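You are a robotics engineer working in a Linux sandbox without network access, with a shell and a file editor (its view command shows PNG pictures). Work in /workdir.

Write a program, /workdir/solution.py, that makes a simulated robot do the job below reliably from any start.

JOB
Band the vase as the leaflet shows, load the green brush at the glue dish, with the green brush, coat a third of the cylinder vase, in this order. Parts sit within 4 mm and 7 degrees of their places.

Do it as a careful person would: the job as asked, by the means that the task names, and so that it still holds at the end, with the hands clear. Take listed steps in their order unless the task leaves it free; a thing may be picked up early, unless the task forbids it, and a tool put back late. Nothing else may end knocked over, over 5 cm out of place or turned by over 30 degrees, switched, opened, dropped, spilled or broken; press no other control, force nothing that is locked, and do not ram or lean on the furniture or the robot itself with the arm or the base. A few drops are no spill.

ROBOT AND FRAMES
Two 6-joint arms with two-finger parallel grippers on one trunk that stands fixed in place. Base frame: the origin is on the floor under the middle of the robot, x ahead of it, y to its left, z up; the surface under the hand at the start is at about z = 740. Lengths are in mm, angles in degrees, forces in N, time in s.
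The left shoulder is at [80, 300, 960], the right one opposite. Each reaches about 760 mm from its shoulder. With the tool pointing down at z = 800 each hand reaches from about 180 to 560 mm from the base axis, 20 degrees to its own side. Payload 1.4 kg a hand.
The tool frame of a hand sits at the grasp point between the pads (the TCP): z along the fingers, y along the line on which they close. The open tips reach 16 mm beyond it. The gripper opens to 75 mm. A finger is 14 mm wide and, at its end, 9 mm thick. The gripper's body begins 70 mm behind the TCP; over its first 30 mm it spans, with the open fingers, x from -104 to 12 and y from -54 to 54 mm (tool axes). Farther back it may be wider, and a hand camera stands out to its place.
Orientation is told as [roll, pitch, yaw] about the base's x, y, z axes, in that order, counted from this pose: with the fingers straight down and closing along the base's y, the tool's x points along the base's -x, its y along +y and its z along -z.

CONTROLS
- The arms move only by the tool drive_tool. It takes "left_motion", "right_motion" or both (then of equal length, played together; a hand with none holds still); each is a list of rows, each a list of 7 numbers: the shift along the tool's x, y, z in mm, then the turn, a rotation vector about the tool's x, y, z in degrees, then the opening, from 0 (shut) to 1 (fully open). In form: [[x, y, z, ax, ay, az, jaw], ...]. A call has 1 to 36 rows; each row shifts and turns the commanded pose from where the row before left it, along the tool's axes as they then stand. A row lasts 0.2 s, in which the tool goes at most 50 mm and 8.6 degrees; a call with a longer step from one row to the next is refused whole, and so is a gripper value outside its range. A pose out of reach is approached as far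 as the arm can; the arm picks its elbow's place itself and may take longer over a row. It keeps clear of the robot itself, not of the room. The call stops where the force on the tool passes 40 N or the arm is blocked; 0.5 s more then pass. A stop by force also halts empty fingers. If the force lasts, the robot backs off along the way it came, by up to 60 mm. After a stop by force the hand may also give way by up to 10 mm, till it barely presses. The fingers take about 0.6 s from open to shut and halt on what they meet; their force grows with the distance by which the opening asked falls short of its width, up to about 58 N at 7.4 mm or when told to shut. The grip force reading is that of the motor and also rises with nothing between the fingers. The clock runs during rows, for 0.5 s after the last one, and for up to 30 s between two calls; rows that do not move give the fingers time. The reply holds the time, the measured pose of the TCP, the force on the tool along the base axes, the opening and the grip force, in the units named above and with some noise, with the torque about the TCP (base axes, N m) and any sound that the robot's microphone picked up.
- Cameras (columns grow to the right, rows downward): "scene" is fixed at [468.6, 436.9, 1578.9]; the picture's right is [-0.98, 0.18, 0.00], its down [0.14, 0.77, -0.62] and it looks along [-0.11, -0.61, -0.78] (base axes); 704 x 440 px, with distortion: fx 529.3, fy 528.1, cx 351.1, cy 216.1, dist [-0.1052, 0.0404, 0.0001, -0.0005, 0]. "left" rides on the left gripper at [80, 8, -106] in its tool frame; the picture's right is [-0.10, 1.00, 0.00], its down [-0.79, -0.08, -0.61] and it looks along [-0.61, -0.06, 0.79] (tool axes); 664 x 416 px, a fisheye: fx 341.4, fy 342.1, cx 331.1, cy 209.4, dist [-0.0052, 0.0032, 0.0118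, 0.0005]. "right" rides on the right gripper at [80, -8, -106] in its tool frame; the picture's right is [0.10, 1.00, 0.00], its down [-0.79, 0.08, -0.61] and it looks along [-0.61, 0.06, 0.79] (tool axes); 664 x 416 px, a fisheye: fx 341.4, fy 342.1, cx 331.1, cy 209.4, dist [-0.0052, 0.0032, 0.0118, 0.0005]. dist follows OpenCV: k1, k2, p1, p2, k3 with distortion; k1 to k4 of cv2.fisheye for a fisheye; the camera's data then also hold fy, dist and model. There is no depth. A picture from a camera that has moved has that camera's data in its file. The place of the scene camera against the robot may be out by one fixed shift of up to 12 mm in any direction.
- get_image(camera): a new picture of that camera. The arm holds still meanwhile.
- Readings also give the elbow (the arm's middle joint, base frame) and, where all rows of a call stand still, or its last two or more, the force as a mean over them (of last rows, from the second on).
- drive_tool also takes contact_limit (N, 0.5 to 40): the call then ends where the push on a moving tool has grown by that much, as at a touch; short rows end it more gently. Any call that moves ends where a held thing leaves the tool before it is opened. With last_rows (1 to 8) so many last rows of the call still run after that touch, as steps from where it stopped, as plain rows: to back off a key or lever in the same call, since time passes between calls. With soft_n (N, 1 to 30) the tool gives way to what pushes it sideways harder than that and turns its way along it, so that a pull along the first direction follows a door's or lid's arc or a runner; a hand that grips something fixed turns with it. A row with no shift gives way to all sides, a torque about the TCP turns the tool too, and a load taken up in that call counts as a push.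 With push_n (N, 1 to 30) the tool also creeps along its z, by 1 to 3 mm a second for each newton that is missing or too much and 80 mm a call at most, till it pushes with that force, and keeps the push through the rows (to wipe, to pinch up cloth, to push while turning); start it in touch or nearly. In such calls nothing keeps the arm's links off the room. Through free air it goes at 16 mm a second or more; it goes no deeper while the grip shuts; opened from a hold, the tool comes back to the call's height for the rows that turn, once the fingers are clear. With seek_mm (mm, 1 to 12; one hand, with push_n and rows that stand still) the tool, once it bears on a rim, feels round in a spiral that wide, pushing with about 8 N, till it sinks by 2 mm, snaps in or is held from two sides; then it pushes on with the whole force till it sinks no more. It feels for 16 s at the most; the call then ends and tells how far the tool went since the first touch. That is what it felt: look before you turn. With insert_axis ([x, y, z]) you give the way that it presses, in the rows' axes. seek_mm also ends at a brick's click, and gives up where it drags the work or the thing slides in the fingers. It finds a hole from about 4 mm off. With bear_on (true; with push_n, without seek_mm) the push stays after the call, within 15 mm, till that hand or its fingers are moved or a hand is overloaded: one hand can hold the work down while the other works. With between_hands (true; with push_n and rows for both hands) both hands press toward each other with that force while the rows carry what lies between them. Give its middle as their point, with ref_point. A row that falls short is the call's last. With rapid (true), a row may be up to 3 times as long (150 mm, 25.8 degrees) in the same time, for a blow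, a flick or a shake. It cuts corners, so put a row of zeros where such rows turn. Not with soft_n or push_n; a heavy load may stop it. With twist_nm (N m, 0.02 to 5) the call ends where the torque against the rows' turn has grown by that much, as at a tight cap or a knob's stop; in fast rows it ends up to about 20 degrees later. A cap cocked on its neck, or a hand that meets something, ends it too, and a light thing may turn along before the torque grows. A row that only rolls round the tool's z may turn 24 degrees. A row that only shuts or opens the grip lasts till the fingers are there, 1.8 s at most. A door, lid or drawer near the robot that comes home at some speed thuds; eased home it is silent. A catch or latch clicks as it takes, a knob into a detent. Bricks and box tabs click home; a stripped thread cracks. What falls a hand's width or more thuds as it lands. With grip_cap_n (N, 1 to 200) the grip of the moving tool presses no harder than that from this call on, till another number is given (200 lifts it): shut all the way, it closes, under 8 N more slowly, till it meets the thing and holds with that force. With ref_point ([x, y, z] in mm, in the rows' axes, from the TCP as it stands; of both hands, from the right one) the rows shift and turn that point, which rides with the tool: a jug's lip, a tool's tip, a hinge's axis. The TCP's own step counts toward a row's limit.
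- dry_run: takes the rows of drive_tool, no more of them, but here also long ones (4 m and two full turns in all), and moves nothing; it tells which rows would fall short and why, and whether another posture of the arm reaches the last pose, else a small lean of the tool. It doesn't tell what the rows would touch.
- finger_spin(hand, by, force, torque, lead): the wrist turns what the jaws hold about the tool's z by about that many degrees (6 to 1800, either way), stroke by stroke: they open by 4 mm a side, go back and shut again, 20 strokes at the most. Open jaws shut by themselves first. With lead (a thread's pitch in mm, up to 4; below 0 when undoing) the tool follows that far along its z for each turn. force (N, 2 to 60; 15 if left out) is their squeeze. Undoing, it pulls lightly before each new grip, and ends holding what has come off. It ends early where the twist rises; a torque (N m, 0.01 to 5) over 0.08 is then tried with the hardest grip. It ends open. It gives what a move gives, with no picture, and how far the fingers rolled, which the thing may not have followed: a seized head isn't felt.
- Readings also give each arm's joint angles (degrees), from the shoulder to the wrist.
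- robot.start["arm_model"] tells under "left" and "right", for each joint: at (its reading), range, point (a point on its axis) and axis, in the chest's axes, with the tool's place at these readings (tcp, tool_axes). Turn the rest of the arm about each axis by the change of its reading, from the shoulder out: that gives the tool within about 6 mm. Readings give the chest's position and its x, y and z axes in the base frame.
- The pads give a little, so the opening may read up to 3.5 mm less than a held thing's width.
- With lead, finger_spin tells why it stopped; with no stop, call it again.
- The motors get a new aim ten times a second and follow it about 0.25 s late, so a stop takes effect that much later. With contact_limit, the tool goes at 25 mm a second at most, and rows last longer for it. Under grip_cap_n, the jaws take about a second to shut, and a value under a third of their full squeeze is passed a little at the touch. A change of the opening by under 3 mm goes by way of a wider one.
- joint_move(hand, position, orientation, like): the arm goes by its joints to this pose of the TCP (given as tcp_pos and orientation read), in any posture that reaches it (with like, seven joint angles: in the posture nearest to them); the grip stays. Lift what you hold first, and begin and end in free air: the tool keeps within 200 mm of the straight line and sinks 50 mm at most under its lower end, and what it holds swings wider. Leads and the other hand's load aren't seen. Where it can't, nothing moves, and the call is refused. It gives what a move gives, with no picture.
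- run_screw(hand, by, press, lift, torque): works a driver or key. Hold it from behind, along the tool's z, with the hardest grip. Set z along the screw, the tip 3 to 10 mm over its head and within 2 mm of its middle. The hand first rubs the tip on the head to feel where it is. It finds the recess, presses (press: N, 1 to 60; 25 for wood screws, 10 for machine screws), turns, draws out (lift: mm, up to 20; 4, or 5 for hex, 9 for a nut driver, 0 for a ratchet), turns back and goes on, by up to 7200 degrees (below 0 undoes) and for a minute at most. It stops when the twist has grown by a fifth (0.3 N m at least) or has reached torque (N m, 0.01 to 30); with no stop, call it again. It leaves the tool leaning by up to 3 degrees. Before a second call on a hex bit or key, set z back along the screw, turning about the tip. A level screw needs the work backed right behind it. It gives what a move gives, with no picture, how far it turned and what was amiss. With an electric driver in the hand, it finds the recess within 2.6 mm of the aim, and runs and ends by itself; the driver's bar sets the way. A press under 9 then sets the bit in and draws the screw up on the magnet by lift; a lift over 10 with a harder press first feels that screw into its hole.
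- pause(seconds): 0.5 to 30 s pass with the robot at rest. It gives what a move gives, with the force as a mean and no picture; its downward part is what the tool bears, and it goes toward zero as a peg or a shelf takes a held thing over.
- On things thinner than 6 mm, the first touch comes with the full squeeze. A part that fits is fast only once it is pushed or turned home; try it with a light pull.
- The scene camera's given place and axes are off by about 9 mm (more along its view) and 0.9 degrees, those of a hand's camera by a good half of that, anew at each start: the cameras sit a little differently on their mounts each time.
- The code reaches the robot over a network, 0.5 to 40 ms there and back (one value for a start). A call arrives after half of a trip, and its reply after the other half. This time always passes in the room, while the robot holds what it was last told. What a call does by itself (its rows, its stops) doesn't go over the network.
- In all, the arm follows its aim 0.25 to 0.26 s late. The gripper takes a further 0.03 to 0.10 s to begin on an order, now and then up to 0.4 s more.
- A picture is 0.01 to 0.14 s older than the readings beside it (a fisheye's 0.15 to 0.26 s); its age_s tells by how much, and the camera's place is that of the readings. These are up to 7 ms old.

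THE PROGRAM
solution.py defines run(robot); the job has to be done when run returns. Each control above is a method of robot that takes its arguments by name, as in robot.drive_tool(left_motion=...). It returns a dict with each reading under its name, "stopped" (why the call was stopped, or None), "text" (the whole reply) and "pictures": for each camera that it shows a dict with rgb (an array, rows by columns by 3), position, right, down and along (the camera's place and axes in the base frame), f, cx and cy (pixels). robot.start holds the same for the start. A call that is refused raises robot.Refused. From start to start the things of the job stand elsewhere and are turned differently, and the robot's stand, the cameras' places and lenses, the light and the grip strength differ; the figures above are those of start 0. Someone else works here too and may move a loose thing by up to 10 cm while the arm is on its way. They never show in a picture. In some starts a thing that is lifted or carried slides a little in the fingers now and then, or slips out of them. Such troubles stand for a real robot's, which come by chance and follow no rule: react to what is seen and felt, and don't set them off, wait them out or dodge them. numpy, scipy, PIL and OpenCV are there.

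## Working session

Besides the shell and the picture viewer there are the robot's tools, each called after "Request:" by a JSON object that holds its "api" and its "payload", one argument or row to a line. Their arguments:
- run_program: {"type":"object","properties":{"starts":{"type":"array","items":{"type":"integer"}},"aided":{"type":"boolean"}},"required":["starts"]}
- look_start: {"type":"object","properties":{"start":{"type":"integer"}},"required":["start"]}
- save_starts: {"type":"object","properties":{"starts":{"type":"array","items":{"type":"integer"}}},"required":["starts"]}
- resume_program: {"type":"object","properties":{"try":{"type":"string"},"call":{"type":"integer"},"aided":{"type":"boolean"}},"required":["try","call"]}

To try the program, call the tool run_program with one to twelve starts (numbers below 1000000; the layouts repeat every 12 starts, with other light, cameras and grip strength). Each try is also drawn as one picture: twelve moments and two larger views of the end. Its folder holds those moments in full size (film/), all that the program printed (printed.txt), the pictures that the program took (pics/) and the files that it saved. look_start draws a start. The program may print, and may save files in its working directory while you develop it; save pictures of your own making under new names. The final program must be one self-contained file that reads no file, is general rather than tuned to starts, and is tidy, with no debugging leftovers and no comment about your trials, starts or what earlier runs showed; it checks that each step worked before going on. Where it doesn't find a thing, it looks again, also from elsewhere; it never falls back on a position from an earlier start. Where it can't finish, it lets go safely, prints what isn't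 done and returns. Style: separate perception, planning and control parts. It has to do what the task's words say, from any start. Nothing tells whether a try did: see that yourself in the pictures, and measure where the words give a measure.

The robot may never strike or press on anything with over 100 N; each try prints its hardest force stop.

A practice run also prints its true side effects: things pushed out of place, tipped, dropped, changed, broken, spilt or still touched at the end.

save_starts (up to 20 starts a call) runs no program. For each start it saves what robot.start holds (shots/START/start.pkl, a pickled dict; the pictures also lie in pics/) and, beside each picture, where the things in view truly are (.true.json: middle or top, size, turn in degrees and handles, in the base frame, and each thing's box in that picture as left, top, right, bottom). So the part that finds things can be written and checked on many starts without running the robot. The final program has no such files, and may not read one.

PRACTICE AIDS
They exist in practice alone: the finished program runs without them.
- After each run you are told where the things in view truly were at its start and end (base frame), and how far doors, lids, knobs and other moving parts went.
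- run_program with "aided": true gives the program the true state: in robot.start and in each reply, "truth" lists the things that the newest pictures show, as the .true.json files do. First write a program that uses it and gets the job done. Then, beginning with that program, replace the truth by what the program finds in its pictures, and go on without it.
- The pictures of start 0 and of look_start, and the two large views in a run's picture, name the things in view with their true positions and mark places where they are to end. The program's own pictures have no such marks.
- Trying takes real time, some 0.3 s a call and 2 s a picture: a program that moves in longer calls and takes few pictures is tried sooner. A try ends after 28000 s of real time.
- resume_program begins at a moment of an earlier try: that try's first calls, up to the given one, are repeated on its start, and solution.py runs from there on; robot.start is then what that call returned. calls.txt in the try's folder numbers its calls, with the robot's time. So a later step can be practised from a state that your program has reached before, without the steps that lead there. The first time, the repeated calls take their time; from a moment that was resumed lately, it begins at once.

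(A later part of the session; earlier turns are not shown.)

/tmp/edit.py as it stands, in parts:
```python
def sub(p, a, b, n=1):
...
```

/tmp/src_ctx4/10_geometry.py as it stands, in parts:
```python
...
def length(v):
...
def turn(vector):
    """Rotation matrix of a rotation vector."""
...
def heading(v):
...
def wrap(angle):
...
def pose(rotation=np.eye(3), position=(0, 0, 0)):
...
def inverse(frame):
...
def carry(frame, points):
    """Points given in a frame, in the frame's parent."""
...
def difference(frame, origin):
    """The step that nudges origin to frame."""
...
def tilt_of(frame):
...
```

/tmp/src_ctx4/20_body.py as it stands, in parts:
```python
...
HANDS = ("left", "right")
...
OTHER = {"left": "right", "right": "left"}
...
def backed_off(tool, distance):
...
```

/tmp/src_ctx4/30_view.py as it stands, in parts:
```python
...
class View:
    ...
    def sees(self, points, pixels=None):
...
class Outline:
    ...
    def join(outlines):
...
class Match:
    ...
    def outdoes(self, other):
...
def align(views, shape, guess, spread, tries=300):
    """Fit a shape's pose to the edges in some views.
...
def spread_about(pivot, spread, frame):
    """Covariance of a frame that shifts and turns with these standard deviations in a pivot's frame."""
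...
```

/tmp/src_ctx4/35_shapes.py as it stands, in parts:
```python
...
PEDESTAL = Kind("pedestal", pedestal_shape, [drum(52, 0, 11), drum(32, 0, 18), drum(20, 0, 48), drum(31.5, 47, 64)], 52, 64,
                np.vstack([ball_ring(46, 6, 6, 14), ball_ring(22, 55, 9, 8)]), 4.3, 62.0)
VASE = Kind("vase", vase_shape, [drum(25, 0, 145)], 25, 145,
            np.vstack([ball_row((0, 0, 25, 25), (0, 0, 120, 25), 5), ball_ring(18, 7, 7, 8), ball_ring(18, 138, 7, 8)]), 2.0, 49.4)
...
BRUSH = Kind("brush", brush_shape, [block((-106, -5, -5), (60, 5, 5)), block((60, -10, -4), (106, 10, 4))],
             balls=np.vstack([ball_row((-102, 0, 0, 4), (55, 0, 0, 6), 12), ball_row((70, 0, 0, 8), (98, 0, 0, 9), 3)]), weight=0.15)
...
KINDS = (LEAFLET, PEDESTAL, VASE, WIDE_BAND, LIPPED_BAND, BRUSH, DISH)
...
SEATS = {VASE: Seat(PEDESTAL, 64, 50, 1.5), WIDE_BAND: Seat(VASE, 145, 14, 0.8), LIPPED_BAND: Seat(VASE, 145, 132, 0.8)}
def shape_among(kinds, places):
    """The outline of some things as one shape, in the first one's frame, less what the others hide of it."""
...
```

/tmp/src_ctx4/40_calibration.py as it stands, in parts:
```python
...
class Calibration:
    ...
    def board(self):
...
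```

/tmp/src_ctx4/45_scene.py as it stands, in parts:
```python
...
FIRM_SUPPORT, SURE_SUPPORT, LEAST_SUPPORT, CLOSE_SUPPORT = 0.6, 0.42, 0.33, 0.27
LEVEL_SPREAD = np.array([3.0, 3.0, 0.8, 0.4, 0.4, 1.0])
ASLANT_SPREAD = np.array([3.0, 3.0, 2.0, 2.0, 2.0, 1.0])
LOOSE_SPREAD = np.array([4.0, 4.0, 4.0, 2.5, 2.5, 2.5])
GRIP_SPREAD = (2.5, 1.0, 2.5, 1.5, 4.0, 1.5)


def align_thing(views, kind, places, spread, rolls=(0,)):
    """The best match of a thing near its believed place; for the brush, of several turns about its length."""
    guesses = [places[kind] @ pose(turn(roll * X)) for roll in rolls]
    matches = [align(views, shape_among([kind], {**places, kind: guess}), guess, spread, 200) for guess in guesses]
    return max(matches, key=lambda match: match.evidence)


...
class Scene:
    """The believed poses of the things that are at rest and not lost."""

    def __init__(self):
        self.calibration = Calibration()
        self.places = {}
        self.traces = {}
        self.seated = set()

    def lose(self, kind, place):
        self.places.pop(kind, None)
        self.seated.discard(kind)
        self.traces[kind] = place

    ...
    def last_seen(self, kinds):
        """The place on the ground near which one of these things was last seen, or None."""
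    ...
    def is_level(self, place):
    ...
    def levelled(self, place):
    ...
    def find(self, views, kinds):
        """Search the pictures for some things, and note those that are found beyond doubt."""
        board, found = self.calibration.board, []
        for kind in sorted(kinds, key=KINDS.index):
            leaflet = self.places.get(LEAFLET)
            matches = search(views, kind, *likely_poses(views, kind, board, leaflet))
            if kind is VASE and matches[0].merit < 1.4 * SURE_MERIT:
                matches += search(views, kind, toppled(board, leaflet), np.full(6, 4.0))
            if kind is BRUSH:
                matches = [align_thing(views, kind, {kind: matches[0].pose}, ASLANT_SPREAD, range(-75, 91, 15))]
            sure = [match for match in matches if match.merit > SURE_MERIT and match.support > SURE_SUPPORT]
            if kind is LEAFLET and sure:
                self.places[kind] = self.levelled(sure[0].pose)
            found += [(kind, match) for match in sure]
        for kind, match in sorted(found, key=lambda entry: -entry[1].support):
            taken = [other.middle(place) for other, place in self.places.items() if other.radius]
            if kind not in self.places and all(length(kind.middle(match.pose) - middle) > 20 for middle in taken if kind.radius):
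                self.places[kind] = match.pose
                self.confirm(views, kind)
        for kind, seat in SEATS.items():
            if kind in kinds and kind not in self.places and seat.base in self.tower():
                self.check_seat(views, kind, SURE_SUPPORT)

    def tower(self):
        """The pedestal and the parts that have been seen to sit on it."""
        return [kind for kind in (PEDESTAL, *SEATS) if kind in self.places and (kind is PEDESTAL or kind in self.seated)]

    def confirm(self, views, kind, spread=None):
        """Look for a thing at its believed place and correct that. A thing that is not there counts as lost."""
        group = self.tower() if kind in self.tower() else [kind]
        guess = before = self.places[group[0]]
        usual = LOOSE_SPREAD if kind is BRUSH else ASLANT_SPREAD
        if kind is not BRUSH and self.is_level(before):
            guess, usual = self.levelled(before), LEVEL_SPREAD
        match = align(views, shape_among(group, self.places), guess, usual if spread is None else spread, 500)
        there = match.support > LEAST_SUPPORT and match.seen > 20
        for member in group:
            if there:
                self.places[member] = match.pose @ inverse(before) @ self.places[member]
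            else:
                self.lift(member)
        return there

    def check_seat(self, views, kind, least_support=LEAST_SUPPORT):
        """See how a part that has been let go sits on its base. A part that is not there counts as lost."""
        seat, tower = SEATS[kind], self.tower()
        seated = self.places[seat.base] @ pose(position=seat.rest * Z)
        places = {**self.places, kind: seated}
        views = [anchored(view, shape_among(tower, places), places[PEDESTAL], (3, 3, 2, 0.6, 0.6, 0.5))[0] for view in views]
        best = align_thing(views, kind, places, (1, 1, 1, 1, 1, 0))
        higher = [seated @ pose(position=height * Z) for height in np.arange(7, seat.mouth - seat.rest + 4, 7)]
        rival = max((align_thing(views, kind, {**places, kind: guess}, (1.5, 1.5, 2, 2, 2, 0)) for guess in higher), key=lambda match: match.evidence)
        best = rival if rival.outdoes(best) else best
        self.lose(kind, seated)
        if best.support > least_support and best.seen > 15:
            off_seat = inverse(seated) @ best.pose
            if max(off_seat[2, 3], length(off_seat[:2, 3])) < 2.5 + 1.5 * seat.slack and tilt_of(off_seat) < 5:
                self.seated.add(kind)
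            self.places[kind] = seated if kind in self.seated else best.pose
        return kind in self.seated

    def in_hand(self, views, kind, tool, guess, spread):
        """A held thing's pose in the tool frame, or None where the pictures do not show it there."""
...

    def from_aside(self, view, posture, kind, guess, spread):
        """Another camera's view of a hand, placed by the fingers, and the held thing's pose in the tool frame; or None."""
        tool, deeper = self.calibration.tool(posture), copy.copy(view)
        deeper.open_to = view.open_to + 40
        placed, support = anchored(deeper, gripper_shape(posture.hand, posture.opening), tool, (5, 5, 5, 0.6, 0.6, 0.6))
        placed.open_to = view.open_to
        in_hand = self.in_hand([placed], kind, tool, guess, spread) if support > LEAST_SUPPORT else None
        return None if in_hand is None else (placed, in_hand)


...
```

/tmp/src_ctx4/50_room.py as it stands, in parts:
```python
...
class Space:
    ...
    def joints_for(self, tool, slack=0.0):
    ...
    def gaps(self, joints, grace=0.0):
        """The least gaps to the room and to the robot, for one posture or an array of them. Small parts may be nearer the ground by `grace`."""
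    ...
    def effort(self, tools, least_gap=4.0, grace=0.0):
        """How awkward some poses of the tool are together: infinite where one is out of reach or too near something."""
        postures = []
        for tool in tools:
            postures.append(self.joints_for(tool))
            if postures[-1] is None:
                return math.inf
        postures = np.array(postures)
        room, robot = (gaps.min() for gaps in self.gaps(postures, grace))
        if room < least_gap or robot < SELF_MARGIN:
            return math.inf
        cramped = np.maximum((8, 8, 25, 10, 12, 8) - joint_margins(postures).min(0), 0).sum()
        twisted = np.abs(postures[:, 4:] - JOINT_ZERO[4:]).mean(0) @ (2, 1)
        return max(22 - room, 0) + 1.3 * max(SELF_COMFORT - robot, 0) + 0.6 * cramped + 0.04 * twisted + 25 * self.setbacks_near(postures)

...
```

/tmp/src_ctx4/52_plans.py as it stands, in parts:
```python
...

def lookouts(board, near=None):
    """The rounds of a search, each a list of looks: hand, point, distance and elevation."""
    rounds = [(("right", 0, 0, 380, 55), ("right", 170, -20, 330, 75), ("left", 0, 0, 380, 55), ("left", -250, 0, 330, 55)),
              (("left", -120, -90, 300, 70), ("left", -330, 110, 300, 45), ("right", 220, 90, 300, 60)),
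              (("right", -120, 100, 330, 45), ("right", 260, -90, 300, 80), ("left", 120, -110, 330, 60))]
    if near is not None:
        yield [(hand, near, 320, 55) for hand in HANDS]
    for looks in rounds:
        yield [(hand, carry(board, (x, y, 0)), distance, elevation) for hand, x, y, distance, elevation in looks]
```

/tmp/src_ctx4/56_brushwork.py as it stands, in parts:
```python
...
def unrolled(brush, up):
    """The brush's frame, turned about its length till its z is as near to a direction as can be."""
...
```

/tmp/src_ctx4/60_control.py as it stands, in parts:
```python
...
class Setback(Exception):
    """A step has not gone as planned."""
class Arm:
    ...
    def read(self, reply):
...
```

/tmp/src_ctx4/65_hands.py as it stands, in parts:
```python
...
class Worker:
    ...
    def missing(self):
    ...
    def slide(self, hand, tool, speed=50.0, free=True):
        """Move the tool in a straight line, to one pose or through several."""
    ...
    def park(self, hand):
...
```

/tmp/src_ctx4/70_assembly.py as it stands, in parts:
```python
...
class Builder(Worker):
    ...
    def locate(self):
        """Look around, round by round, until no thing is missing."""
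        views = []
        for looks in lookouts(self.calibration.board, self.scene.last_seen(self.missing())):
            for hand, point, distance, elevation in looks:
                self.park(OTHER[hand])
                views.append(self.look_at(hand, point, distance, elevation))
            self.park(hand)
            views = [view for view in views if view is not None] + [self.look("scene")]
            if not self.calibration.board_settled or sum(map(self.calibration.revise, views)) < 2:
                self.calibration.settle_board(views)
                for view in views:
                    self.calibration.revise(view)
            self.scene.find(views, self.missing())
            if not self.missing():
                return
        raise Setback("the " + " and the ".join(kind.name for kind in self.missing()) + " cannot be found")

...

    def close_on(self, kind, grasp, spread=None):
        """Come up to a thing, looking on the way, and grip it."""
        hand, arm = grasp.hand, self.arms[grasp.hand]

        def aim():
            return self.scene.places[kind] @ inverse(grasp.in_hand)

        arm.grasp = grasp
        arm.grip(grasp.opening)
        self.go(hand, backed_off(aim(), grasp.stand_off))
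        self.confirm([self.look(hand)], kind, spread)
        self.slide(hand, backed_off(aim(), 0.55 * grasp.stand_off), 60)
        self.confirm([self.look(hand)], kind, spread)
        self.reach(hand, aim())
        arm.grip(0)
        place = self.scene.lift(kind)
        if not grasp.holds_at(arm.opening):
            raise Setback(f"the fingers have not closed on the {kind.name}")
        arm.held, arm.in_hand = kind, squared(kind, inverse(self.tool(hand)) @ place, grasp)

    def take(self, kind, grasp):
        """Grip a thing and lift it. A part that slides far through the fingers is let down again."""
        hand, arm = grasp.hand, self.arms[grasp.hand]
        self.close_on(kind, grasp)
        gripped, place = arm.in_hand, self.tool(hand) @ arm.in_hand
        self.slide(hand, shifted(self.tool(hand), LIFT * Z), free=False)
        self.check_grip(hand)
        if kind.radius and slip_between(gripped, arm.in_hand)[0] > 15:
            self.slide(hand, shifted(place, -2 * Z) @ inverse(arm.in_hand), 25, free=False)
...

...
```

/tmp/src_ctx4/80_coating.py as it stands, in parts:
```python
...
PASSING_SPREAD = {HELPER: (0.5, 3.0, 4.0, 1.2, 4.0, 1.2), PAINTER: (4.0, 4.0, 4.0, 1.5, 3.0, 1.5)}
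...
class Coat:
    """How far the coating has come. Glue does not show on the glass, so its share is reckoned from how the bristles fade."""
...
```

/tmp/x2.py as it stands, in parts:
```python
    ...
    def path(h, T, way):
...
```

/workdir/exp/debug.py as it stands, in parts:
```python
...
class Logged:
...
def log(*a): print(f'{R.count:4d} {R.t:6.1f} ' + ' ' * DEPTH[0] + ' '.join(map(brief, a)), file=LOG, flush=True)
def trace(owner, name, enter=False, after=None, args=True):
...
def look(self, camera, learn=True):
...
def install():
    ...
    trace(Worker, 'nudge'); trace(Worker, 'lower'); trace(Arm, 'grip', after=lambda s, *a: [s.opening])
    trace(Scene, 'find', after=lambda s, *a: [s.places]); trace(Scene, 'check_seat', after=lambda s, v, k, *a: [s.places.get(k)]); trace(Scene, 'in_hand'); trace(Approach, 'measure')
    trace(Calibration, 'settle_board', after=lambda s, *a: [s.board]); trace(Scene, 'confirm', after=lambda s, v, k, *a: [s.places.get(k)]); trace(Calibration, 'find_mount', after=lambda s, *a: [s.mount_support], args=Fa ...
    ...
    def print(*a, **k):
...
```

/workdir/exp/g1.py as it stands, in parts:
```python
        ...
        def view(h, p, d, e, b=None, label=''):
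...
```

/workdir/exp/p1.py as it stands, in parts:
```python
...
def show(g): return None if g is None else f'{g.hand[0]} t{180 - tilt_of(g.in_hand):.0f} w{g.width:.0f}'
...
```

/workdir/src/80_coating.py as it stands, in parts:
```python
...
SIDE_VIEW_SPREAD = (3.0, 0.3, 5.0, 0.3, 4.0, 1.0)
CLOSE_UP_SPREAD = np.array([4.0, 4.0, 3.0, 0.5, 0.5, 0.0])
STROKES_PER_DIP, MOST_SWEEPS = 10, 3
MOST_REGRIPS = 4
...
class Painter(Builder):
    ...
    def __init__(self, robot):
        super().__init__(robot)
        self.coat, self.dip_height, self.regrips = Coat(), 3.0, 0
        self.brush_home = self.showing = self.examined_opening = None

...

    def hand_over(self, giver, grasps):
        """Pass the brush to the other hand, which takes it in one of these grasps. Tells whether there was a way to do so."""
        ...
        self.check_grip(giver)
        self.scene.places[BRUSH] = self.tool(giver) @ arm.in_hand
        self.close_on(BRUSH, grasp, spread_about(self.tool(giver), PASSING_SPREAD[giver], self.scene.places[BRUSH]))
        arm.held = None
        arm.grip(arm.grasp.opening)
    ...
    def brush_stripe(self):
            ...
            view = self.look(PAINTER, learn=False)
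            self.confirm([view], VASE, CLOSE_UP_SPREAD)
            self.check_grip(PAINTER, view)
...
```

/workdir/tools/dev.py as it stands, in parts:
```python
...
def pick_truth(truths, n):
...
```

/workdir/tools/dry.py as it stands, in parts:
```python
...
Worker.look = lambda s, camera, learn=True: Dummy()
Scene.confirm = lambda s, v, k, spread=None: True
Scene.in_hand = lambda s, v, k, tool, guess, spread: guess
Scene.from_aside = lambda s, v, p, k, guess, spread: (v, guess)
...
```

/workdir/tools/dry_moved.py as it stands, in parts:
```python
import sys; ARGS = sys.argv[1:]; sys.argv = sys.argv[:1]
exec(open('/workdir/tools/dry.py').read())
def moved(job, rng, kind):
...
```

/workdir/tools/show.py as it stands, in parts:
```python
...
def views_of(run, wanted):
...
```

```bash
cd /workdir; grep -n "def difference" -A6 src/10_geometry.py; grep -n "def sees" -A14 src/30_view.py; cat > /tmp/e1.py <<'EOF'
exec(open('/workdir/tools/edit.py').read())
S='/workdir/src/45_scene.py'
sub(S, '''LOOSE_SPREAD = np.array([4.0, 4.0, 4.0, 2.5, 2.5, 2.5])
''', '''LOOSE_SPREAD = np.array([4.0, 4.0, 4.0, 2.5, 2.5, 2.5])
CLOSE_UP_SPREAD = np.array([4.0, 4.0, 3.0, 0.5, 0.5, 0.0])
''')
sub(S, '''def align_thing(views''', '''def likeliest(usual, rivals):
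    """The usual match, unless one of its rivals is clearly better."""
    rival = max(rivals, key=lambda match: match.evidence)
    return rival if rival.outdoes(usual) else usual


def align_thing(views''')
sub(S, '''    """The believed poses of the things that are at rest and not lost."""''',
 '''    """The believed poses of the things that are at rest and not lost, and the parts that sat in their place when last seen."""''')
sub(S, '''        self.places.pop(kind, None)
        self.seated.discard(kind)
        self.traces''', '''        self.places.pop(kind, None)
        self.traces''')
sub(S, '''                self.places[kind] = match.pose
                self.confirm(views, kind)
        for kind, seat in SEATS.items():
            if kind in kinds and kind not in self.places and seat.base in self.tower():
                self.check_seat(views, kind, SURE_SUPPORT)
''', '''                self.places[kind] = match.pose
                self.seated.discard(kind)
                self.confirm(views, kind)
        for kind, seat in SEATS.items():
            if kind in kinds and kind not in self.places and seat.base in self.tower():
                middle = carry(self.places[seat.base], (seat.rest + kind.height / 2) * Z)
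                nearest = sorted(views, key=lambda view: (not view.sees(middle[None])[0], length(view.eye - middle)))[:2]
                self.check_seat(nearest, kind, LEAST_SUPPORT if kind in self.seated else SURE_SUPPORT)
''')
sub(S, '''    def confirm(self, views, kind, spread=None):
        """Look for a thing at its believed place and correct that. A thing that is not there counts as lost."""
        group = self.tower() if kind in self.tower() else [kind]
        guess = before = self.places[group[0]]
        usual = LOOSE_SPREAD if kind is BRUSH else ASLANT_SPREAD
        if kind is not BRUSH and self.is_level(before):
            guess, usual = self.levelled(before), LEVEL_SPREAD
        match = align(views, shape_among(group, self.places), guess, usual if spread is None else spread, 500)
        there = match.support > LEAST_SUPPORT and match.seen > 20
''', '''    def confirm(self, views, kind, close_up=False):
        """Look for a thing at its believed place and correct that. A thing that is not there counts as lost."""
        group = self.tower() if kind in self.tower() else [kind]
        guess = before = self.places[group[0]]
        shape, spread = shape_among(group, self.places), LOOSE_SPREAD if kind is BRUSH else ASLANT_SPREAD
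        if kind is not BRUSH and self.is_level(before):
            guess, spread = self.levelled(before), LEVEL_SPREAD
        match = align(views, shape, guess, CLOSE_UP_SPREAD if close_up else spread, 500)
        if close_up and match.support < SURE_SUPPORT:
            match = likeliest(match, [align(views, shape, guess, 2 * CLOSE_UP_SPREAD, 500)])
        there = match.support > (CLOSE_SUPPORT if close_up else LEAST_SUPPORT) and match.seen > 20
''')
sub(S, '''        best = align_thing(views, kind, places, (1, 1, 1, 1, 1, 0))
        higher = [seated @ pose(position=height * Z) for height in np.arange(7, seat.mouth - seat.rest + 4, 7)]
        rival = max((align_thing(views, kind, {**places, kind: guess}, (1.5, 1.5, 2, 2, 2, 0)) for guess in higher), key=lambda match: match.evidence)
        best = rival if rival.outdoes(best) else best
        self.lose(kind, seated)
        if best.support > least_support and best.seen > 15:
            off_seat = inverse(seated) @ best.pose
            if max(off_seat[2, 3], length(off_seat[:2, 3])) < 2.5 + 1.5 * seat.slack and tilt_of(off_seat) < 5:
                self.seated.add(kind)
            self.places[kind] = seated if kind in self.seated else best.pose
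        return kind in self.seated
''', '''        higher = [seated @ pose(position=height * Z) for height in np.arange(7, seat.mouth - seat.rest + 4, 7)]
        rivals = [align_thing(views, kind, {**places, kind: guess}, (1.5, 1.5, 2, 2, 2, 0)) for guess in higher]
        best = likeliest(align_thing(views, kind, places, (1, 1, 1, 1, 1, 0)), rivals)
        off_seat = inverse(seated) @ best.pose
        if best.support <= least_support or best.seen <= 15:
            self.lose(kind, seated)
        elif max(off_seat[2, 3], length(off_seat[:2, 3])) < 2.5 + 1.5 * seat.slack and tilt_of(off_seat) < 5:
            self.places[kind], self.seated = seated, self.seated | {kind}
        else:
            self.places[kind], self.seated = best.pose, self.seated - {kind}
        return kind in self.tower()
''')
sub(S, '''    def from_aside(self''', '''    def offered(self, view, tool, spread):
        """The pose of the brush where another hand holds it out, or None. It may have swung far between that hand's pads."""
        def fit(swing):
            guess = tool @ pose(turn(swing * Y)) @ inverse(tool) @ self.places[BRUSH]
            return align_thing([view], BRUSH, {**self.places, BRUSH: guess}, spread_about(tool, spread, guess))

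        best = fit(0)
        if best.support < FIRM_SUPPORT:
            best = likeliest(best, map(fit, range(-45, 46, 9)))
        return best.pose if best.support > CLOSE_SUPPORT and best.seen > 20 else None

    def from_aside(self''')
sub('/workdir/src/50_room.py', 'max(22 - room, 0)', 'max(least_gap + 18 - room, 0)')
P='/workdir/src/52_plans.py'
sub(P, '''def lookouts(board, near=None):
    """The rounds of a search, each a list of looks: hand, point, distance and elevation."""''',
'''def lookouts(board, near, free):
    """The rounds of a search, each a list of looks: hand, point, distance and elevation. Only free hands look near a last known place."""''')
sub(P, '''        yield [(hand, near, 320, 55) for hand in HANDS]
''', '''        yield [(hand, near, 320, 55) for hand in free] + [(hand, near + 90 * Z, 300, 25) for hand in free if len(free) == 1]
''')
A='/workdir/src/70_assembly.py'
sub(A, '''        views = []
        for looks in lookouts(self.calibration.board, self.scene.last_seen(self.missing())):
            for hand, point, distance, elevation in looks:
                self.park(OTHER[hand])
''', '''        views, free = [], [hand for hand, arm in self.arms.items() if arm.held is None]
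        for looks in lookouts(self.calibration.board, self.scene.last_seen(self.missing()), free):
            for hand, point, distance, elevation in looks:
                if any(look[0] != hand for look in looks):
                    self.park(OTHER[hand])
''')
sub(A, '''    def confirm(self, views, kind, spread=None):
        if not self.scene.confirm(views, kind, spread):''', '''    def confirm(self, views, kind, close_up=False):
        if not self.scene.confirm(views, kind, close_up):''')
sub(A, '''    def close_on(self, kind, grasp, spread=None):
        """Come up to a thing, looking on the way, and grip it."""''', '''    def close_on(self, kind, grasp, sight):
        """Come up to a thing and grip it. On the way, `sight` is given views from which to correct the thing's believed place."""''')
sub(A, '''        self.confirm([self.look(hand)], kind, spread)
        self.slide(hand, backed_off(aim(), 0.55 * grasp.stand_off), 60)
        self.confirm([self.look(hand)], kind, spread)
''', '''        sight(self.look(hand))
        self.slide(hand, backed_off(aim(), 0.55 * grasp.stand_off), 60)
        sight(self.look(hand))
''')
sub(A, '''        self.close_on(kind, grasp)
''', '''        self.close_on(kind, grasp, lambda view: self.confirm([view], kind))
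''')
C='/workdir/src/80_coating.py'
sub(C, '''CLOSE_UP_SPREAD = np.array([4.0, 4.0, 3.0, 0.5, 0.5, 0.0])
''', '')
sub(C, 'self.confirm([view], VASE, CLOSE_UP_SPREAD)', 'self.confirm([view], VASE, close_up=True)')
sub(C, 'Coat(), 3.0, 0', 'Coat(), 2.0, 0')
sub(C, '''    def hand_over(self, giver, grasps):''', '''    def expect_brush(self, grasp, brush):
        """Believe the brush to be held out at a pose, where a grasp must still have room."""
        space, aim = self.space(grasp.hand, [BRUSH]), brush @ inverse(grasp.in_hand)
        for joints in (space.joints_for(tool, 3) for tool in (aim, backed_off(aim, grasp.stand_off))):
            if joints is None or space.gaps(joints)[0] < 13:
                raise Setback("the brush has shifted in the fingers")
        self.scene.places[BRUSH] = brush

    def sight_brush(self, grasp, view):
        """See the brush from the hand that is about to take it over, which can tell best whether it has swung in the other's fingers."""
        giver = OTHER[grasp.hand]
        arm, tool = self.arms[giver], self.tool(giver)
        brush = self.scene.offered(view, tool, PASSING_SPREAD[giver])
        if brush is None:
            raise Setback("the brush is not to be seen")
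        swing = difference(brush, tool @ arm.in_hand)[3:] @ tool[:3, 1]
        if abs(swing) > 12:
            arm.in_hand = pose(turn(swing * Y)) @ arm.in_hand
            raise Setback("the brush has swung round in the fingers")
        self.expect_brush(grasp, brush)

    def hand_over(self, giver, grasps):''')
sub(C, '''        self.scene.places[BRUSH] = self.tool(giver) @ arm.in_hand
        self.close_on(BRUSH, grasp, spread_about(self.tool(giver), PASSING_SPREAD[giver], self.scene.places[BRUSH]))
''', '''        brush = self.tool(giver) @ arm.in_hand
        if not grasp.for_painting:
            grasp = replace(grasp, in_hand=grasp.in_hand @ inverse(unrolled(brush, frame[:3, 2])) @ brush)
        self.expect_brush(grasp, brush)
        self.close_on(BRUSH, grasp, lambda view: self.sight_brush(grasp, view))
''')
sub('/workdir/tools/dry.py', "Scene.confirm = lambda s, v, k, spread=None: True\n", "Scene.confirm = lambda s, v, k, close_up=False: True\nScene.offered = lambda s, v, tool, spread: s.places[BRUSH]\n")
sub('/workdir/exp/debug.py', "trace(Scene, 'in_hand');", "trace(Scene, 'in_hand'); trace(Scene, 'offered');")
EOF
python /tmp/e1.py; tools/mk.sh "MOST_SETBACKS=14"; python tools/smoke.py 2>&1 | tail -2; cat tools/show.py | head -40
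```

```text
87:def difference(frame, origin):
88-    """The step that nudges origin to frame."""
89-    return np.r_[frame[:3, 3] - origin[:3, 3], turn_vector(frame[:3, :3] @ origin[:3, :3].T)]
90-
91-
92-def transport(source, target):
93-    """Matrix that restates a small rigid step about one point as a step about another."""
86:    def sees(self, points, pixels=None):
87-        pixels = self.project(points) if pixels is None else pixels
88-        offsets = points - self.eye
89-        return self.sample(self.open_to * self.free, pixels, smooth=False) ** 2 > dot(offsets, offsets)
90-
91-    def hide(self, points, margin=2):
92-        """Mark what a convex body covers as not to be looked at."""
93-        pixels = np.clip(self.project(points), -2000, 2000)
94-        hull = cv2.convexHull(np.round(pixels).astype(np.int32))
95-        cv2.fillConvexPoly(self.free, hull, 0)
96-        cv2.polylines(self.free, [hull], True, 0, 2 * margin + 1)
97-
98-    def hide_behind_balls(self, balls):
99-        """Mark what lies behind some balls (x, y, z, radius) as not in sight."""
100-        seen = local(self.pose, balls[:, :3])

sim time 0.0 calls 2 pics 0 cpu 2
# show.py RUN out.png scale size  n[:what] ...   : views with the believed outlines (red) and the true ones (green), cropped around a thing
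exec(open('/workdir/tools/dev.py').read())
KN = dict(pedestal=PEDESTAL, vase=VASE, wide=WIDE_BAND, lipped=LIPPED_BAND, brush=BRUSH, dish=DISH)
def views_of(run, wanted):
    folder = glob.glob(f'/workdir/runs/{run}*')[0]; shots = pickle.load(open(folder + '/shots.pkl', 'rb'))[0]; ns = {shots[k]['n'] for k in wanted}
    vs, C = load_run(folder, lambda s: s['n'] in ns); by = {v.shot['n']: v for v in vs}
    out = [by[shots[k]['n']] for k in wanted]
    for v in out:
        v.places = {k: v.shot['places'][k.name] for k in KINDS if k.name in v.shot['places']}
        for h, (n, H) in v.shot['held'].items(): v.places[next(k for k in KINDS if k.name == n)] = v.shot['tools'][h] @ H
    return out
if __name__ == '__main__':
    run, out, s, size = sys.argv[1], sys.argv[2], int(sys.argv[3]), int(sys.argv[4]); tiles = []
    specs = [a.split(':') for a in sys.argv[5:]]
    for v, sp in zip(views_of(run, [int(a[0]) for a in specs]), specs):
        im = canvas(v, s)
        if len(sp) < 4 or sp[3] != 'raw':
            for k, P in v.places.items():
                if k is not LEAFLET: draw(im, v, shape_among([k], v.places), P, s, (0, 0, 255), 0.8)
        if len(sp) > 1: im = around(im, v, carry(v.places[KN[sp[1]]], (float(sp[2]) if len(sp) > 2 else 0) * (X if sp[1] == 'brush' else Z)), s, size)
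        im = im.copy(); cv2.putText(im, f'V{sp[0]} {v.cam}', (4, 16), 0, 0.55, (0, 255, 255), 1); tiles.append(im)
    cols = max(1, min(len(tiles), 1500 // tiles[0].shape[1])); H, W = max(t.shape[0] for t in tiles), max(t.shape[1] for t in tiles)
    tiles = [cv2.copyMakeBorder(t, 0, H - t.shape[0], 0, W - t.shape[1], 0) for t in tiles]; tiles += [tiles[0] * 0] * (-len(tiles) % cols)
    cv2.imwrite(out, np.vstack([np.hstack(tiles[k:k + cols]) for k in range(0, len(tiles), cols)]))
```

```bash
cd /workdir; cat > tools/t_new.py <<'EOF'
exec(open('/workdir/tools/show.py').read().split("if __name__")[0])
import re
mode = sys.argv[1]
for folder in sorted(sum((glob.glob(f'/workdir/runs/{r}*') for r in sys.argv[2:]), [])):
    text = open(folder + '/log.txt').read(); out = []
    pat = r'confirm \(V(\d+)\) brush arr\(6, 6\) = (\w+)' if mode == 'pass' else r'confirm \(V(\d+)\) vase \[4[^=]*= (\w+)'
    ns = [(int(m.group(1)), m.group(2)) for m in re.finditer(pat, text)]
    if not ns: continue
    for v, (n, ok) in zip(views_of(os.path.basename(folder), [n for n, _ in ns]), ns):
        s = Scene(); s.calibration = v.cal; s.places = {k: v.shot['places'][k.name] for k in KINDS if k.name in v.shot['places']}; s.seated = set(SEATS)
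        if mode == 'pass':
            giver = OTHER[v.cam]; H = v.shot['held'][giver][1]; tool = v.shot['tools'][giver]
            b = s.offered(v, tool, PASSING_SPREAD[giver])
            t = pick_truth(v.truths, 'brush'); B = pick_truth(v.truths, 'board'); dy = heading(v.cal.board[:3, 0]) - B['yaw']
            out.append(f'V{n}{giver[0]}{"" if ok == "True" else "*"}:' + ('None' if b is None else f"sw{difference(b, tool @ H)[3:] @ tool[:3, 1]:.0f}/ye{wrap(heading(b[:3, 0]) - dy - t['yaw']):.0f}"))
        else:
            before = s.places[PEDESTAL]; there = s.confirm([v], VASE, True)
            d = length(difference(s.places[PEDESTAL], before)[:3]) if there else -1
            if not there or ok != 'True' or d > 6: out.append(f'V{n}{"" if ok == "True" else "*"}:{d:.0f}')
    print(os.path.basename(folder), len(ns), ' '.join(out), flush=True)
EOF
(OMP_NUM_THREADS=1 python tools/t_new.py pass 038 > /tmp/a.txt 2>&1 &) ; OMP_NUM_THREADS=1 timeout 500 python tools/t_new.py close 038; cat /tmp/a.txt
```

```text
038_start84 55 V122:6 V124:6 V147:6 V156*:-1
038_start85 40 V142:8
038_start86 35 V68:10 V85:8 V87:9 V88:8 V113:6 V116:7 V135:6 V199*:-1
038_start87 39 V81:10 V98:7 V116:11
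038_start88 2 V84:9 V85*:2
038_start89 32 V107:7 V125:10
038_start90 20 V64*:12 V78:8
038_start91 31 V82:7
038_start92 41 V70*:5 V74:6 V75:6 V76:7 V91:7 V96:6 V110*:5 V115:7 V121*:15
038_start93 19 V71:7 V97:6
038_start94 40 V91:13 V108*:5 V113:7 V129:6 V132:7
038_start95 30 
038_start84 6 V51r:sw2/ye0 V52r*:sw1/ye-1 V54r:sw2/ye-1 V55r:sw2/ye-1 V171l:sw1/ye-0 V172l:sw-0/ye-1
038_start85 8 V54r:sw2/ye-2 V55r:sw1/ye-2 V67l:sw1/ye-2 V68l:sw1/ye-1 V71r:sw0/ye-0 V72r:sw-0/ye-0 V155l:sw-1/ye-0 V156l:sw-1/ye0
038_start86 18 V51r:sw1/ye0 V52r:sw1/ye-0 V124l:sw-0/ye0 V125l:sw-0/ye0 V128r:sw-1/ye0 V129r:sw-2/ye-0 V144r*:sw-7/ye-0 V146r*:sw-24/ye6 V154r*:sw-21/ye1 V156r:sw-20/ye1 V157r:sw-14/ye-1 V159r*:sw-31/ye6 V170r:sw-3/ye1 V171r:sw-5/ye-0 V184l:sw0/ye1 V185l:sw0/ye1 V188r:sw9/ye-1 V189r:sw8/ye0
038_start87 4 V52r:sw-2/ye0 V53r:sw-2/ye0 V130l:sw-0/ye-2 V131l:sw-0/ye-2
038_start88 7 V63r*:sw-8/ye1 V65r:sw-9/ye0 V66r:sw-9/ye0 V69l:sw-7/ye1 V70l:sw-7/ye0 V73r:sw1/ye-0 V74r:sw2/ye-0
038_start89 8 V60r:sw-1/ye-1 V61r:sw-0/ye-1 V128l:sw1/ye1 V129l:sw1/ye2 V132r:sw2/ye-2 V133r:sw2/ye-1 V139l:sw0/ye-0 V140l:sw1/ye-0
038_start90 8 V52r:sw1/ye-1 V53r:sw1/ye-1 V92l:sw-1/ye-0 V93l:sw-2/ye-1 V96r:sw0/ye-0 V97r:sw1/ye-0 V116l:sw1/ye-1 V117l:sw0/ye-2
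038_start91 4 V50r:sw-1/ye-1 V51r:sw-0/ye-1 V120l:sw-0/ye0 V121l:sw-0/ye1
038_start92 4 V59r:sw-1/ye1 V60r:sw-1/ye1 V145l:sw1/ye-1 V146l:sw0/ye0
038_start93 10 V54r:sw-0/ye-0 V55r:sw-0/ye-1 V79l:sw-1/ye-0 V80l:sw-1/ye-2 V83r:sw3/ye-1 V84r:sw3/ye-1 V86r:sw-0/ye-1 V87r:sw-0/ye-1 V110l:sw1/ye0 V111l:sw0/ye-0
038_start94 4 V61r:sw-1/ye-1 V62r:sw-1/ye-1 V142l:sw0/ye-1 V143l:sw0/ye-1
038_start95 4 V66r:sw7/ye0 V67r:sw7/ye-0 V127l:sw0/ye0 V128l:sw0/ye0
```

```bash
cd /workdir; python tools/show.py 038_start84 /tmp/o.png 1 400 146 147 155 156; grep -n "V156\|V155\|V147\|V146\|V145" runs/038_start84/log.txt | grep -v " \. " | cut -c1-220
```

```text
1851: 521 1177.6  look left V145 glas:[410.0, -246.0, 780.0]t0 cyli:[410.0, -247.0, 870.0]t0 gree:[322.0, -116.0, 994.0]t67
1852: 521 1177.6  confirm (V145) vase [4.  4.  3.  0.5 0.5 0. ] = True <410.6,-248.5,799.7 t0.0 y-0>
1854: 521 1177.6  in_hand (V145) brush <286.0,-81.4,1026.0 t48.3 y132> <-11.3,-0.2,56.8 t84.0 y-176> (1.50 1.00 0.00 1.50 3.00 2.00) = <-12.1,-0.1,56.8 t83.8 y-178>
1864: 527 1191.4  look left V146 glas:[410.0, -246.0, 780.0]t0 cyli:[410.0, -247.0, 870.0]t0 gree:[289.0, -156.0, 993.0]t80
1865: 527 1191.4  confirm (V146) vase [4.  4.  3.  0.5 0.5 0. ] = True <412.4,-251.7,797.1 t0.5 y-1>
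1867: 527 1191.4  in_hand (V146) brush <244.3,-135.0,1026.1 t48.2 y129> <-12.1,-0.1,56.8 t83.8 y-178> (1.50 1.00 0.00 1.50 3.00 2.00) = <-12.0,-0.0,56.8 t83.5 y-178>
1877: 533 1204.7  look left V147 glas:[410.0, -246.0, 780.0]t0 cyli:[410.0, -247.0, 870.0]t0 gree:[277.0, -167.0, 993.0]t68
1878: 533 1204.7  confirm (V147) vase [4.  4.  3.  0.5 0.5 0. ] = True <414.3,-254.7,793.6 t0.9 y-2>
1880: 533 1204.7  in_hand (V147) brush <229.5,-151.4,1024.9 t48.0 y151> <-12.0,-0.0,56.8 t83.5 y-178> (1.50 1.00 0.00 1.50 3.00 2.00) = <-11.5,-0.1,56.8 t83.0 y-177>
1956: 557 1257.6   look left V155 glas:[410.0, -246.0, 780.0]t0 cyli:[411.0, -247.0, 870.0]t0 gree:[490.0, 16.0, 876.0]t91
1958: 557 1257.6   in_hand (V155) brush <443.2,43.6,890.8 t67.2 y96> <-13.0,-0.0,56.0 t83.5 y-179> (1.50 1.00 0.00 1.50 3.00 2.00) = <-13.4,-0.3,55.7 t82.4 y-178>
1964: 560 1263.2  look left V156 glas:[410.0, -246.0, 780.0]t0 cyli:[411.0, -247.0, 870.0]t0 gree:[463.0, -73.0, 933.0]t97
1965: 560 1263.2  confirm (V156) vase [4.  4.  3.  0.5 0.5 0. ] = False None
```

View /tmp/o.png

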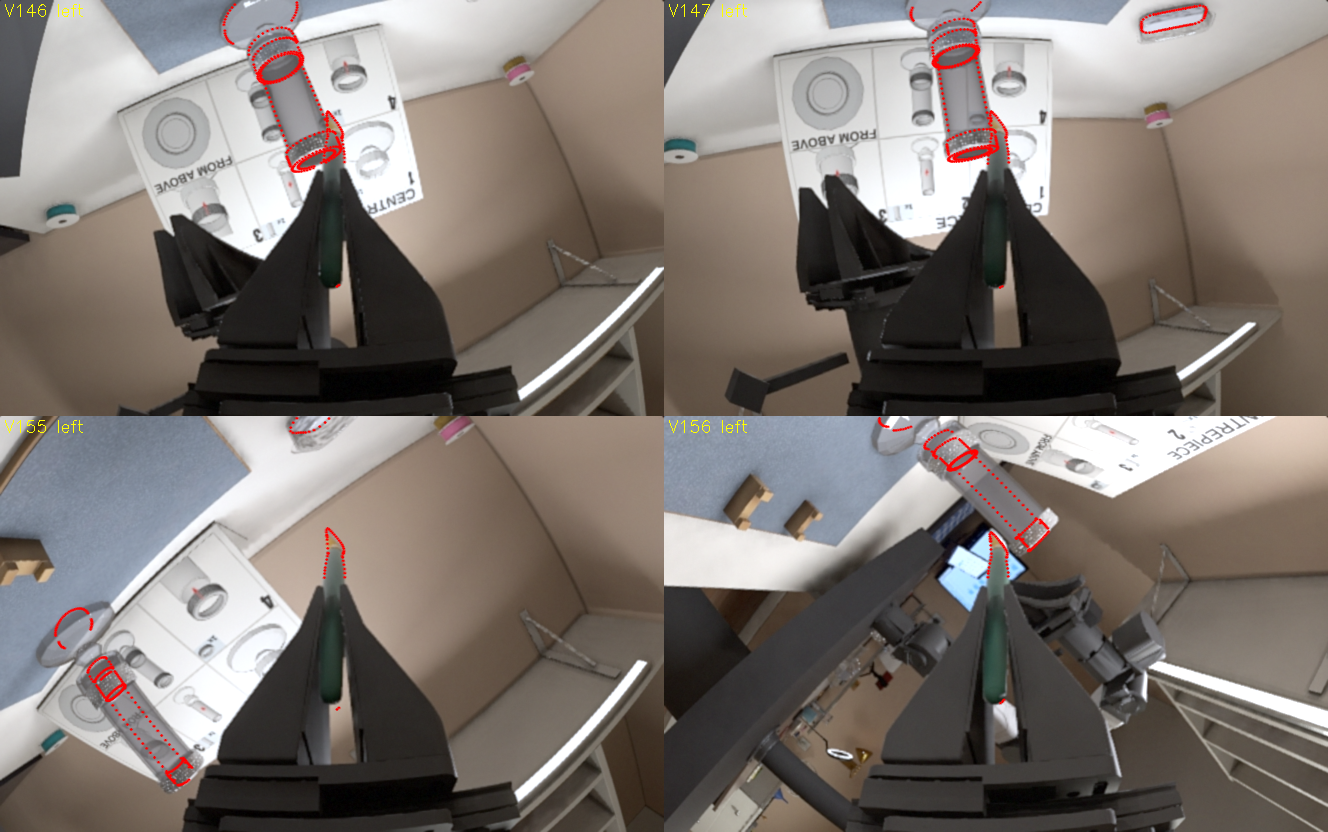

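```bash
cd /workdir; python tools/show.py 038_start84 /tmp/o.png 3 330 155:vase:60 156:vase:60; sed -n 1,75p src/35_shapes.py; grep -n "class Outline" -A50 src/30_view.py
```

```text
# ======================================================================================
# Perception: what the things look like
# ======================================================================================

TABLE_Z = 740.0
BOARD_Z, BOARD_HALF, BOARD_RIM = 748.0, np.array([200.0, 110.0]), 2.2


def finger_shape(hand, opening):
    """The fingers' outline as the hand's camera sees it, in the tool frame."""
    outer = np.array([(7.5, 2.1, 13.4), (7.5, 6.8, -12.7), (7.5, 22.5, -50.5)])
    inner = np.array([(0.1, 0, 15.4), (-4.1, 0, 15.2), (-16.4, 0, 1.6), (-43.1, 0, -39.0)])
    tip = np.array([(7.5, 0.3, 13.7), (7.5, 1.7, 13.7)])
    style = dict(change=BRIGHTER, contrast=0.04)
    lines = []
    for side in (-1, 1):
        for corners, counts, outward in ((outer, (12, 24), side * Y), (inner, (4, 12, 10), -side * Y), (tip, (3,), Z)):
            corners = (corners + opening / 2 * Y) * [1, side, 1]
            lines += [Outline.line(a, b, count, outward, **style) for a, b, count in zip(corners, corners[1:], counts)]
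    side = SIDE[hand]
    lines.append(Outline.line((7.5, side * (opening / 2 - 15), -63.9), (7.5, side * (opening / 2 - 30), -63.9), 8, Z, **style))
    lines.append(Outline.line((0.6, -side, -70.55), (0.6, -13 * side, -70.55), 8, Z, **style))
    outline = Outline.join(lines)
    return lambda eye: outline


def rectangle_sides(half):
    corners = np.c_[np.multiply(half, [[1, 1], [-1, 1], [-1, -1], [1, -1]]), np.zeros(4)]
    return [(a, b, np.cross(unit(b - a), Z)) for a, b in zip(corners, np.roll(corners, -1, axis=0))]


def board_shape(eye):
    """The board's far edges against the table and the near edges of its felt; the frame is on its top."""
    lines = []
    for a, b, outward in rectangle_sides(BOARD_HALF):
        count = int(length(b - a) / 6)
        if (eye - a) @ outward > -0.1 * eye[2]:
            inset = BOARD_RIM * outward
            lines.append(Outline.line(a - inset, b - inset, count, outward, change=-BLUER, contrast=0.015))
        else:
            lines.append(Outline.line(a, b, count, outward, change=unit(BRIGHTER - BLUER), contrast=0.04))
    return Outline.join(lines)


NEAR, FAR, ROUND = (0, 80), (80, 180), (0, 180)


def circle(eye, radius, z, count, arc=ROUND, **style):
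    """A circle about z, or the part of it that lies between two angles from the eye's side."""
    turns = (np.arange(count) + 0.5) / count * 360 - 180
    angles = (heading(eye) + turns[(abs(turns) >= arc[0]) & (abs(turns) <= arc[1])]) * RAD
    outward = np.c_[np.cos(angles), np.sin(angles), np.zeros(len(angles))]
    return Outline.of(radius * outward + z * Z, np.cross(Z, outward), outward, **style)


def flanks(eye, radius, bottom, top, count, **style):
    """The two lines along which the eye grazes a cylinder about z."""
    spread = math.degrees(math.acos(min(radius / max(math.hypot(eye[0], eye[1]), 1e-6), 1)))
    sides = [direction(heading(eye) + sign * spread) for sign in (-1, 1)]
    return Outline.join(Outline.line(radius * side + bottom * Z, radius * side + top * Z, count, side, keep=spread > 45, **style)
                        for side in sides)


def elevation_of(eye, z):
    return math.degrees(math.atan2(eye[2] - z, math.hypot(eye[0], eye[1])))


def band_shape(height, rim, bore):
    def shape(eye):
        above = elevation_of(eye, height)
        return Outline.join([
            flanks(eye, 29.5, 2, height - 2, 4 if above > 25 else 8, contrast=0.025),
            circle(eye, 29.5, 0, 36, NEAR, contrast=0.02, keep=above < 68),
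            circle(eye, rim, height, 44, NEAR, change=-BRIGHTER, contrast=0.03, keep=above > 8),
130:class Outline:
131-    """Points on a thing's visible edges, in its own frame.
132-
133-    `change` is how the colour changes toward the side that `outward` points to, and `contrast` is
134-    the edge strength from which an edge counts as half sure."""
135-    points: np.ndarray
136-    tangents: np.ndarray
137-    outward: np.ndarray
138-    change: np.ndarray
139-    contrast: np.ndarray
140-
141-    @staticmethod
142-    def of(points, tangents, outward, change=ANY, contrast=0.015, keep=True):
143-        count = len(points)
144-        parts = [np.broadcast_to(v, (count, 3)) for v in (points, tangents, outward, change)]
145-        parts.append(np.broadcast_to(contrast, count))
146-        return Outline(*(part[np.broadcast_to(keep, count)] for part in parts))
147-
148-    @staticmethod
149-    def line(a, b, count, outward, **style):
150-        share = (np.arange(count)[:, None] + 0.5) / count
151-        a, b = np.asarray(a, float), np.asarray(b, float)
152-        return Outline.of(a + (b - a) * share, unit(b - a), outward, **style)
153-
154-    @staticmethod
155-    def join(outlines):
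156-        return Outline(*(np.concatenate(parts) for parts in zip(*(vars(o).values() for o in outlines))))
157-
158-    def only(self, keep):
159-        return Outline(*(part[keep] for part in vars(self).values()))
160-
161-    def at(self, frame):
162-        rotation = frame[:3, :3].T
163-        return replace(self, points=carry(frame, self.points), tangents=self.tangents @ rotation, outward=self.outward @ rotation)
164-
165-    def in_view(self, view, frame):
166-        """The points' places, their pixels, and the picture's outward normals there."""
167-        points = carry(frame, self.points)
168-        pixels = view.project(points)
169-        along = unit(view.project(points + 0.5 * self.tangents @ frame[:3, :3].T) - pixels)
170-        normals = np.stack([along[:, 1], -along[:, 0]], axis=1)
171-        beyond = view.project(points + 0.5 * self.outward @ frame[:3, :3].T) - pixels
172-        return points, pixels, normals * np.where((beyond * normals).sum(1) < 0, -1, 1)[:, None]
173-
174-
175-@dataclass
176-class Match:
177-    """A pose fitted to pictures: `support` is the share of the seen outline that met an edge."""
178-    pose: np.ndarray
179-    support: float = 0.0
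180-    seen: int = 0
```

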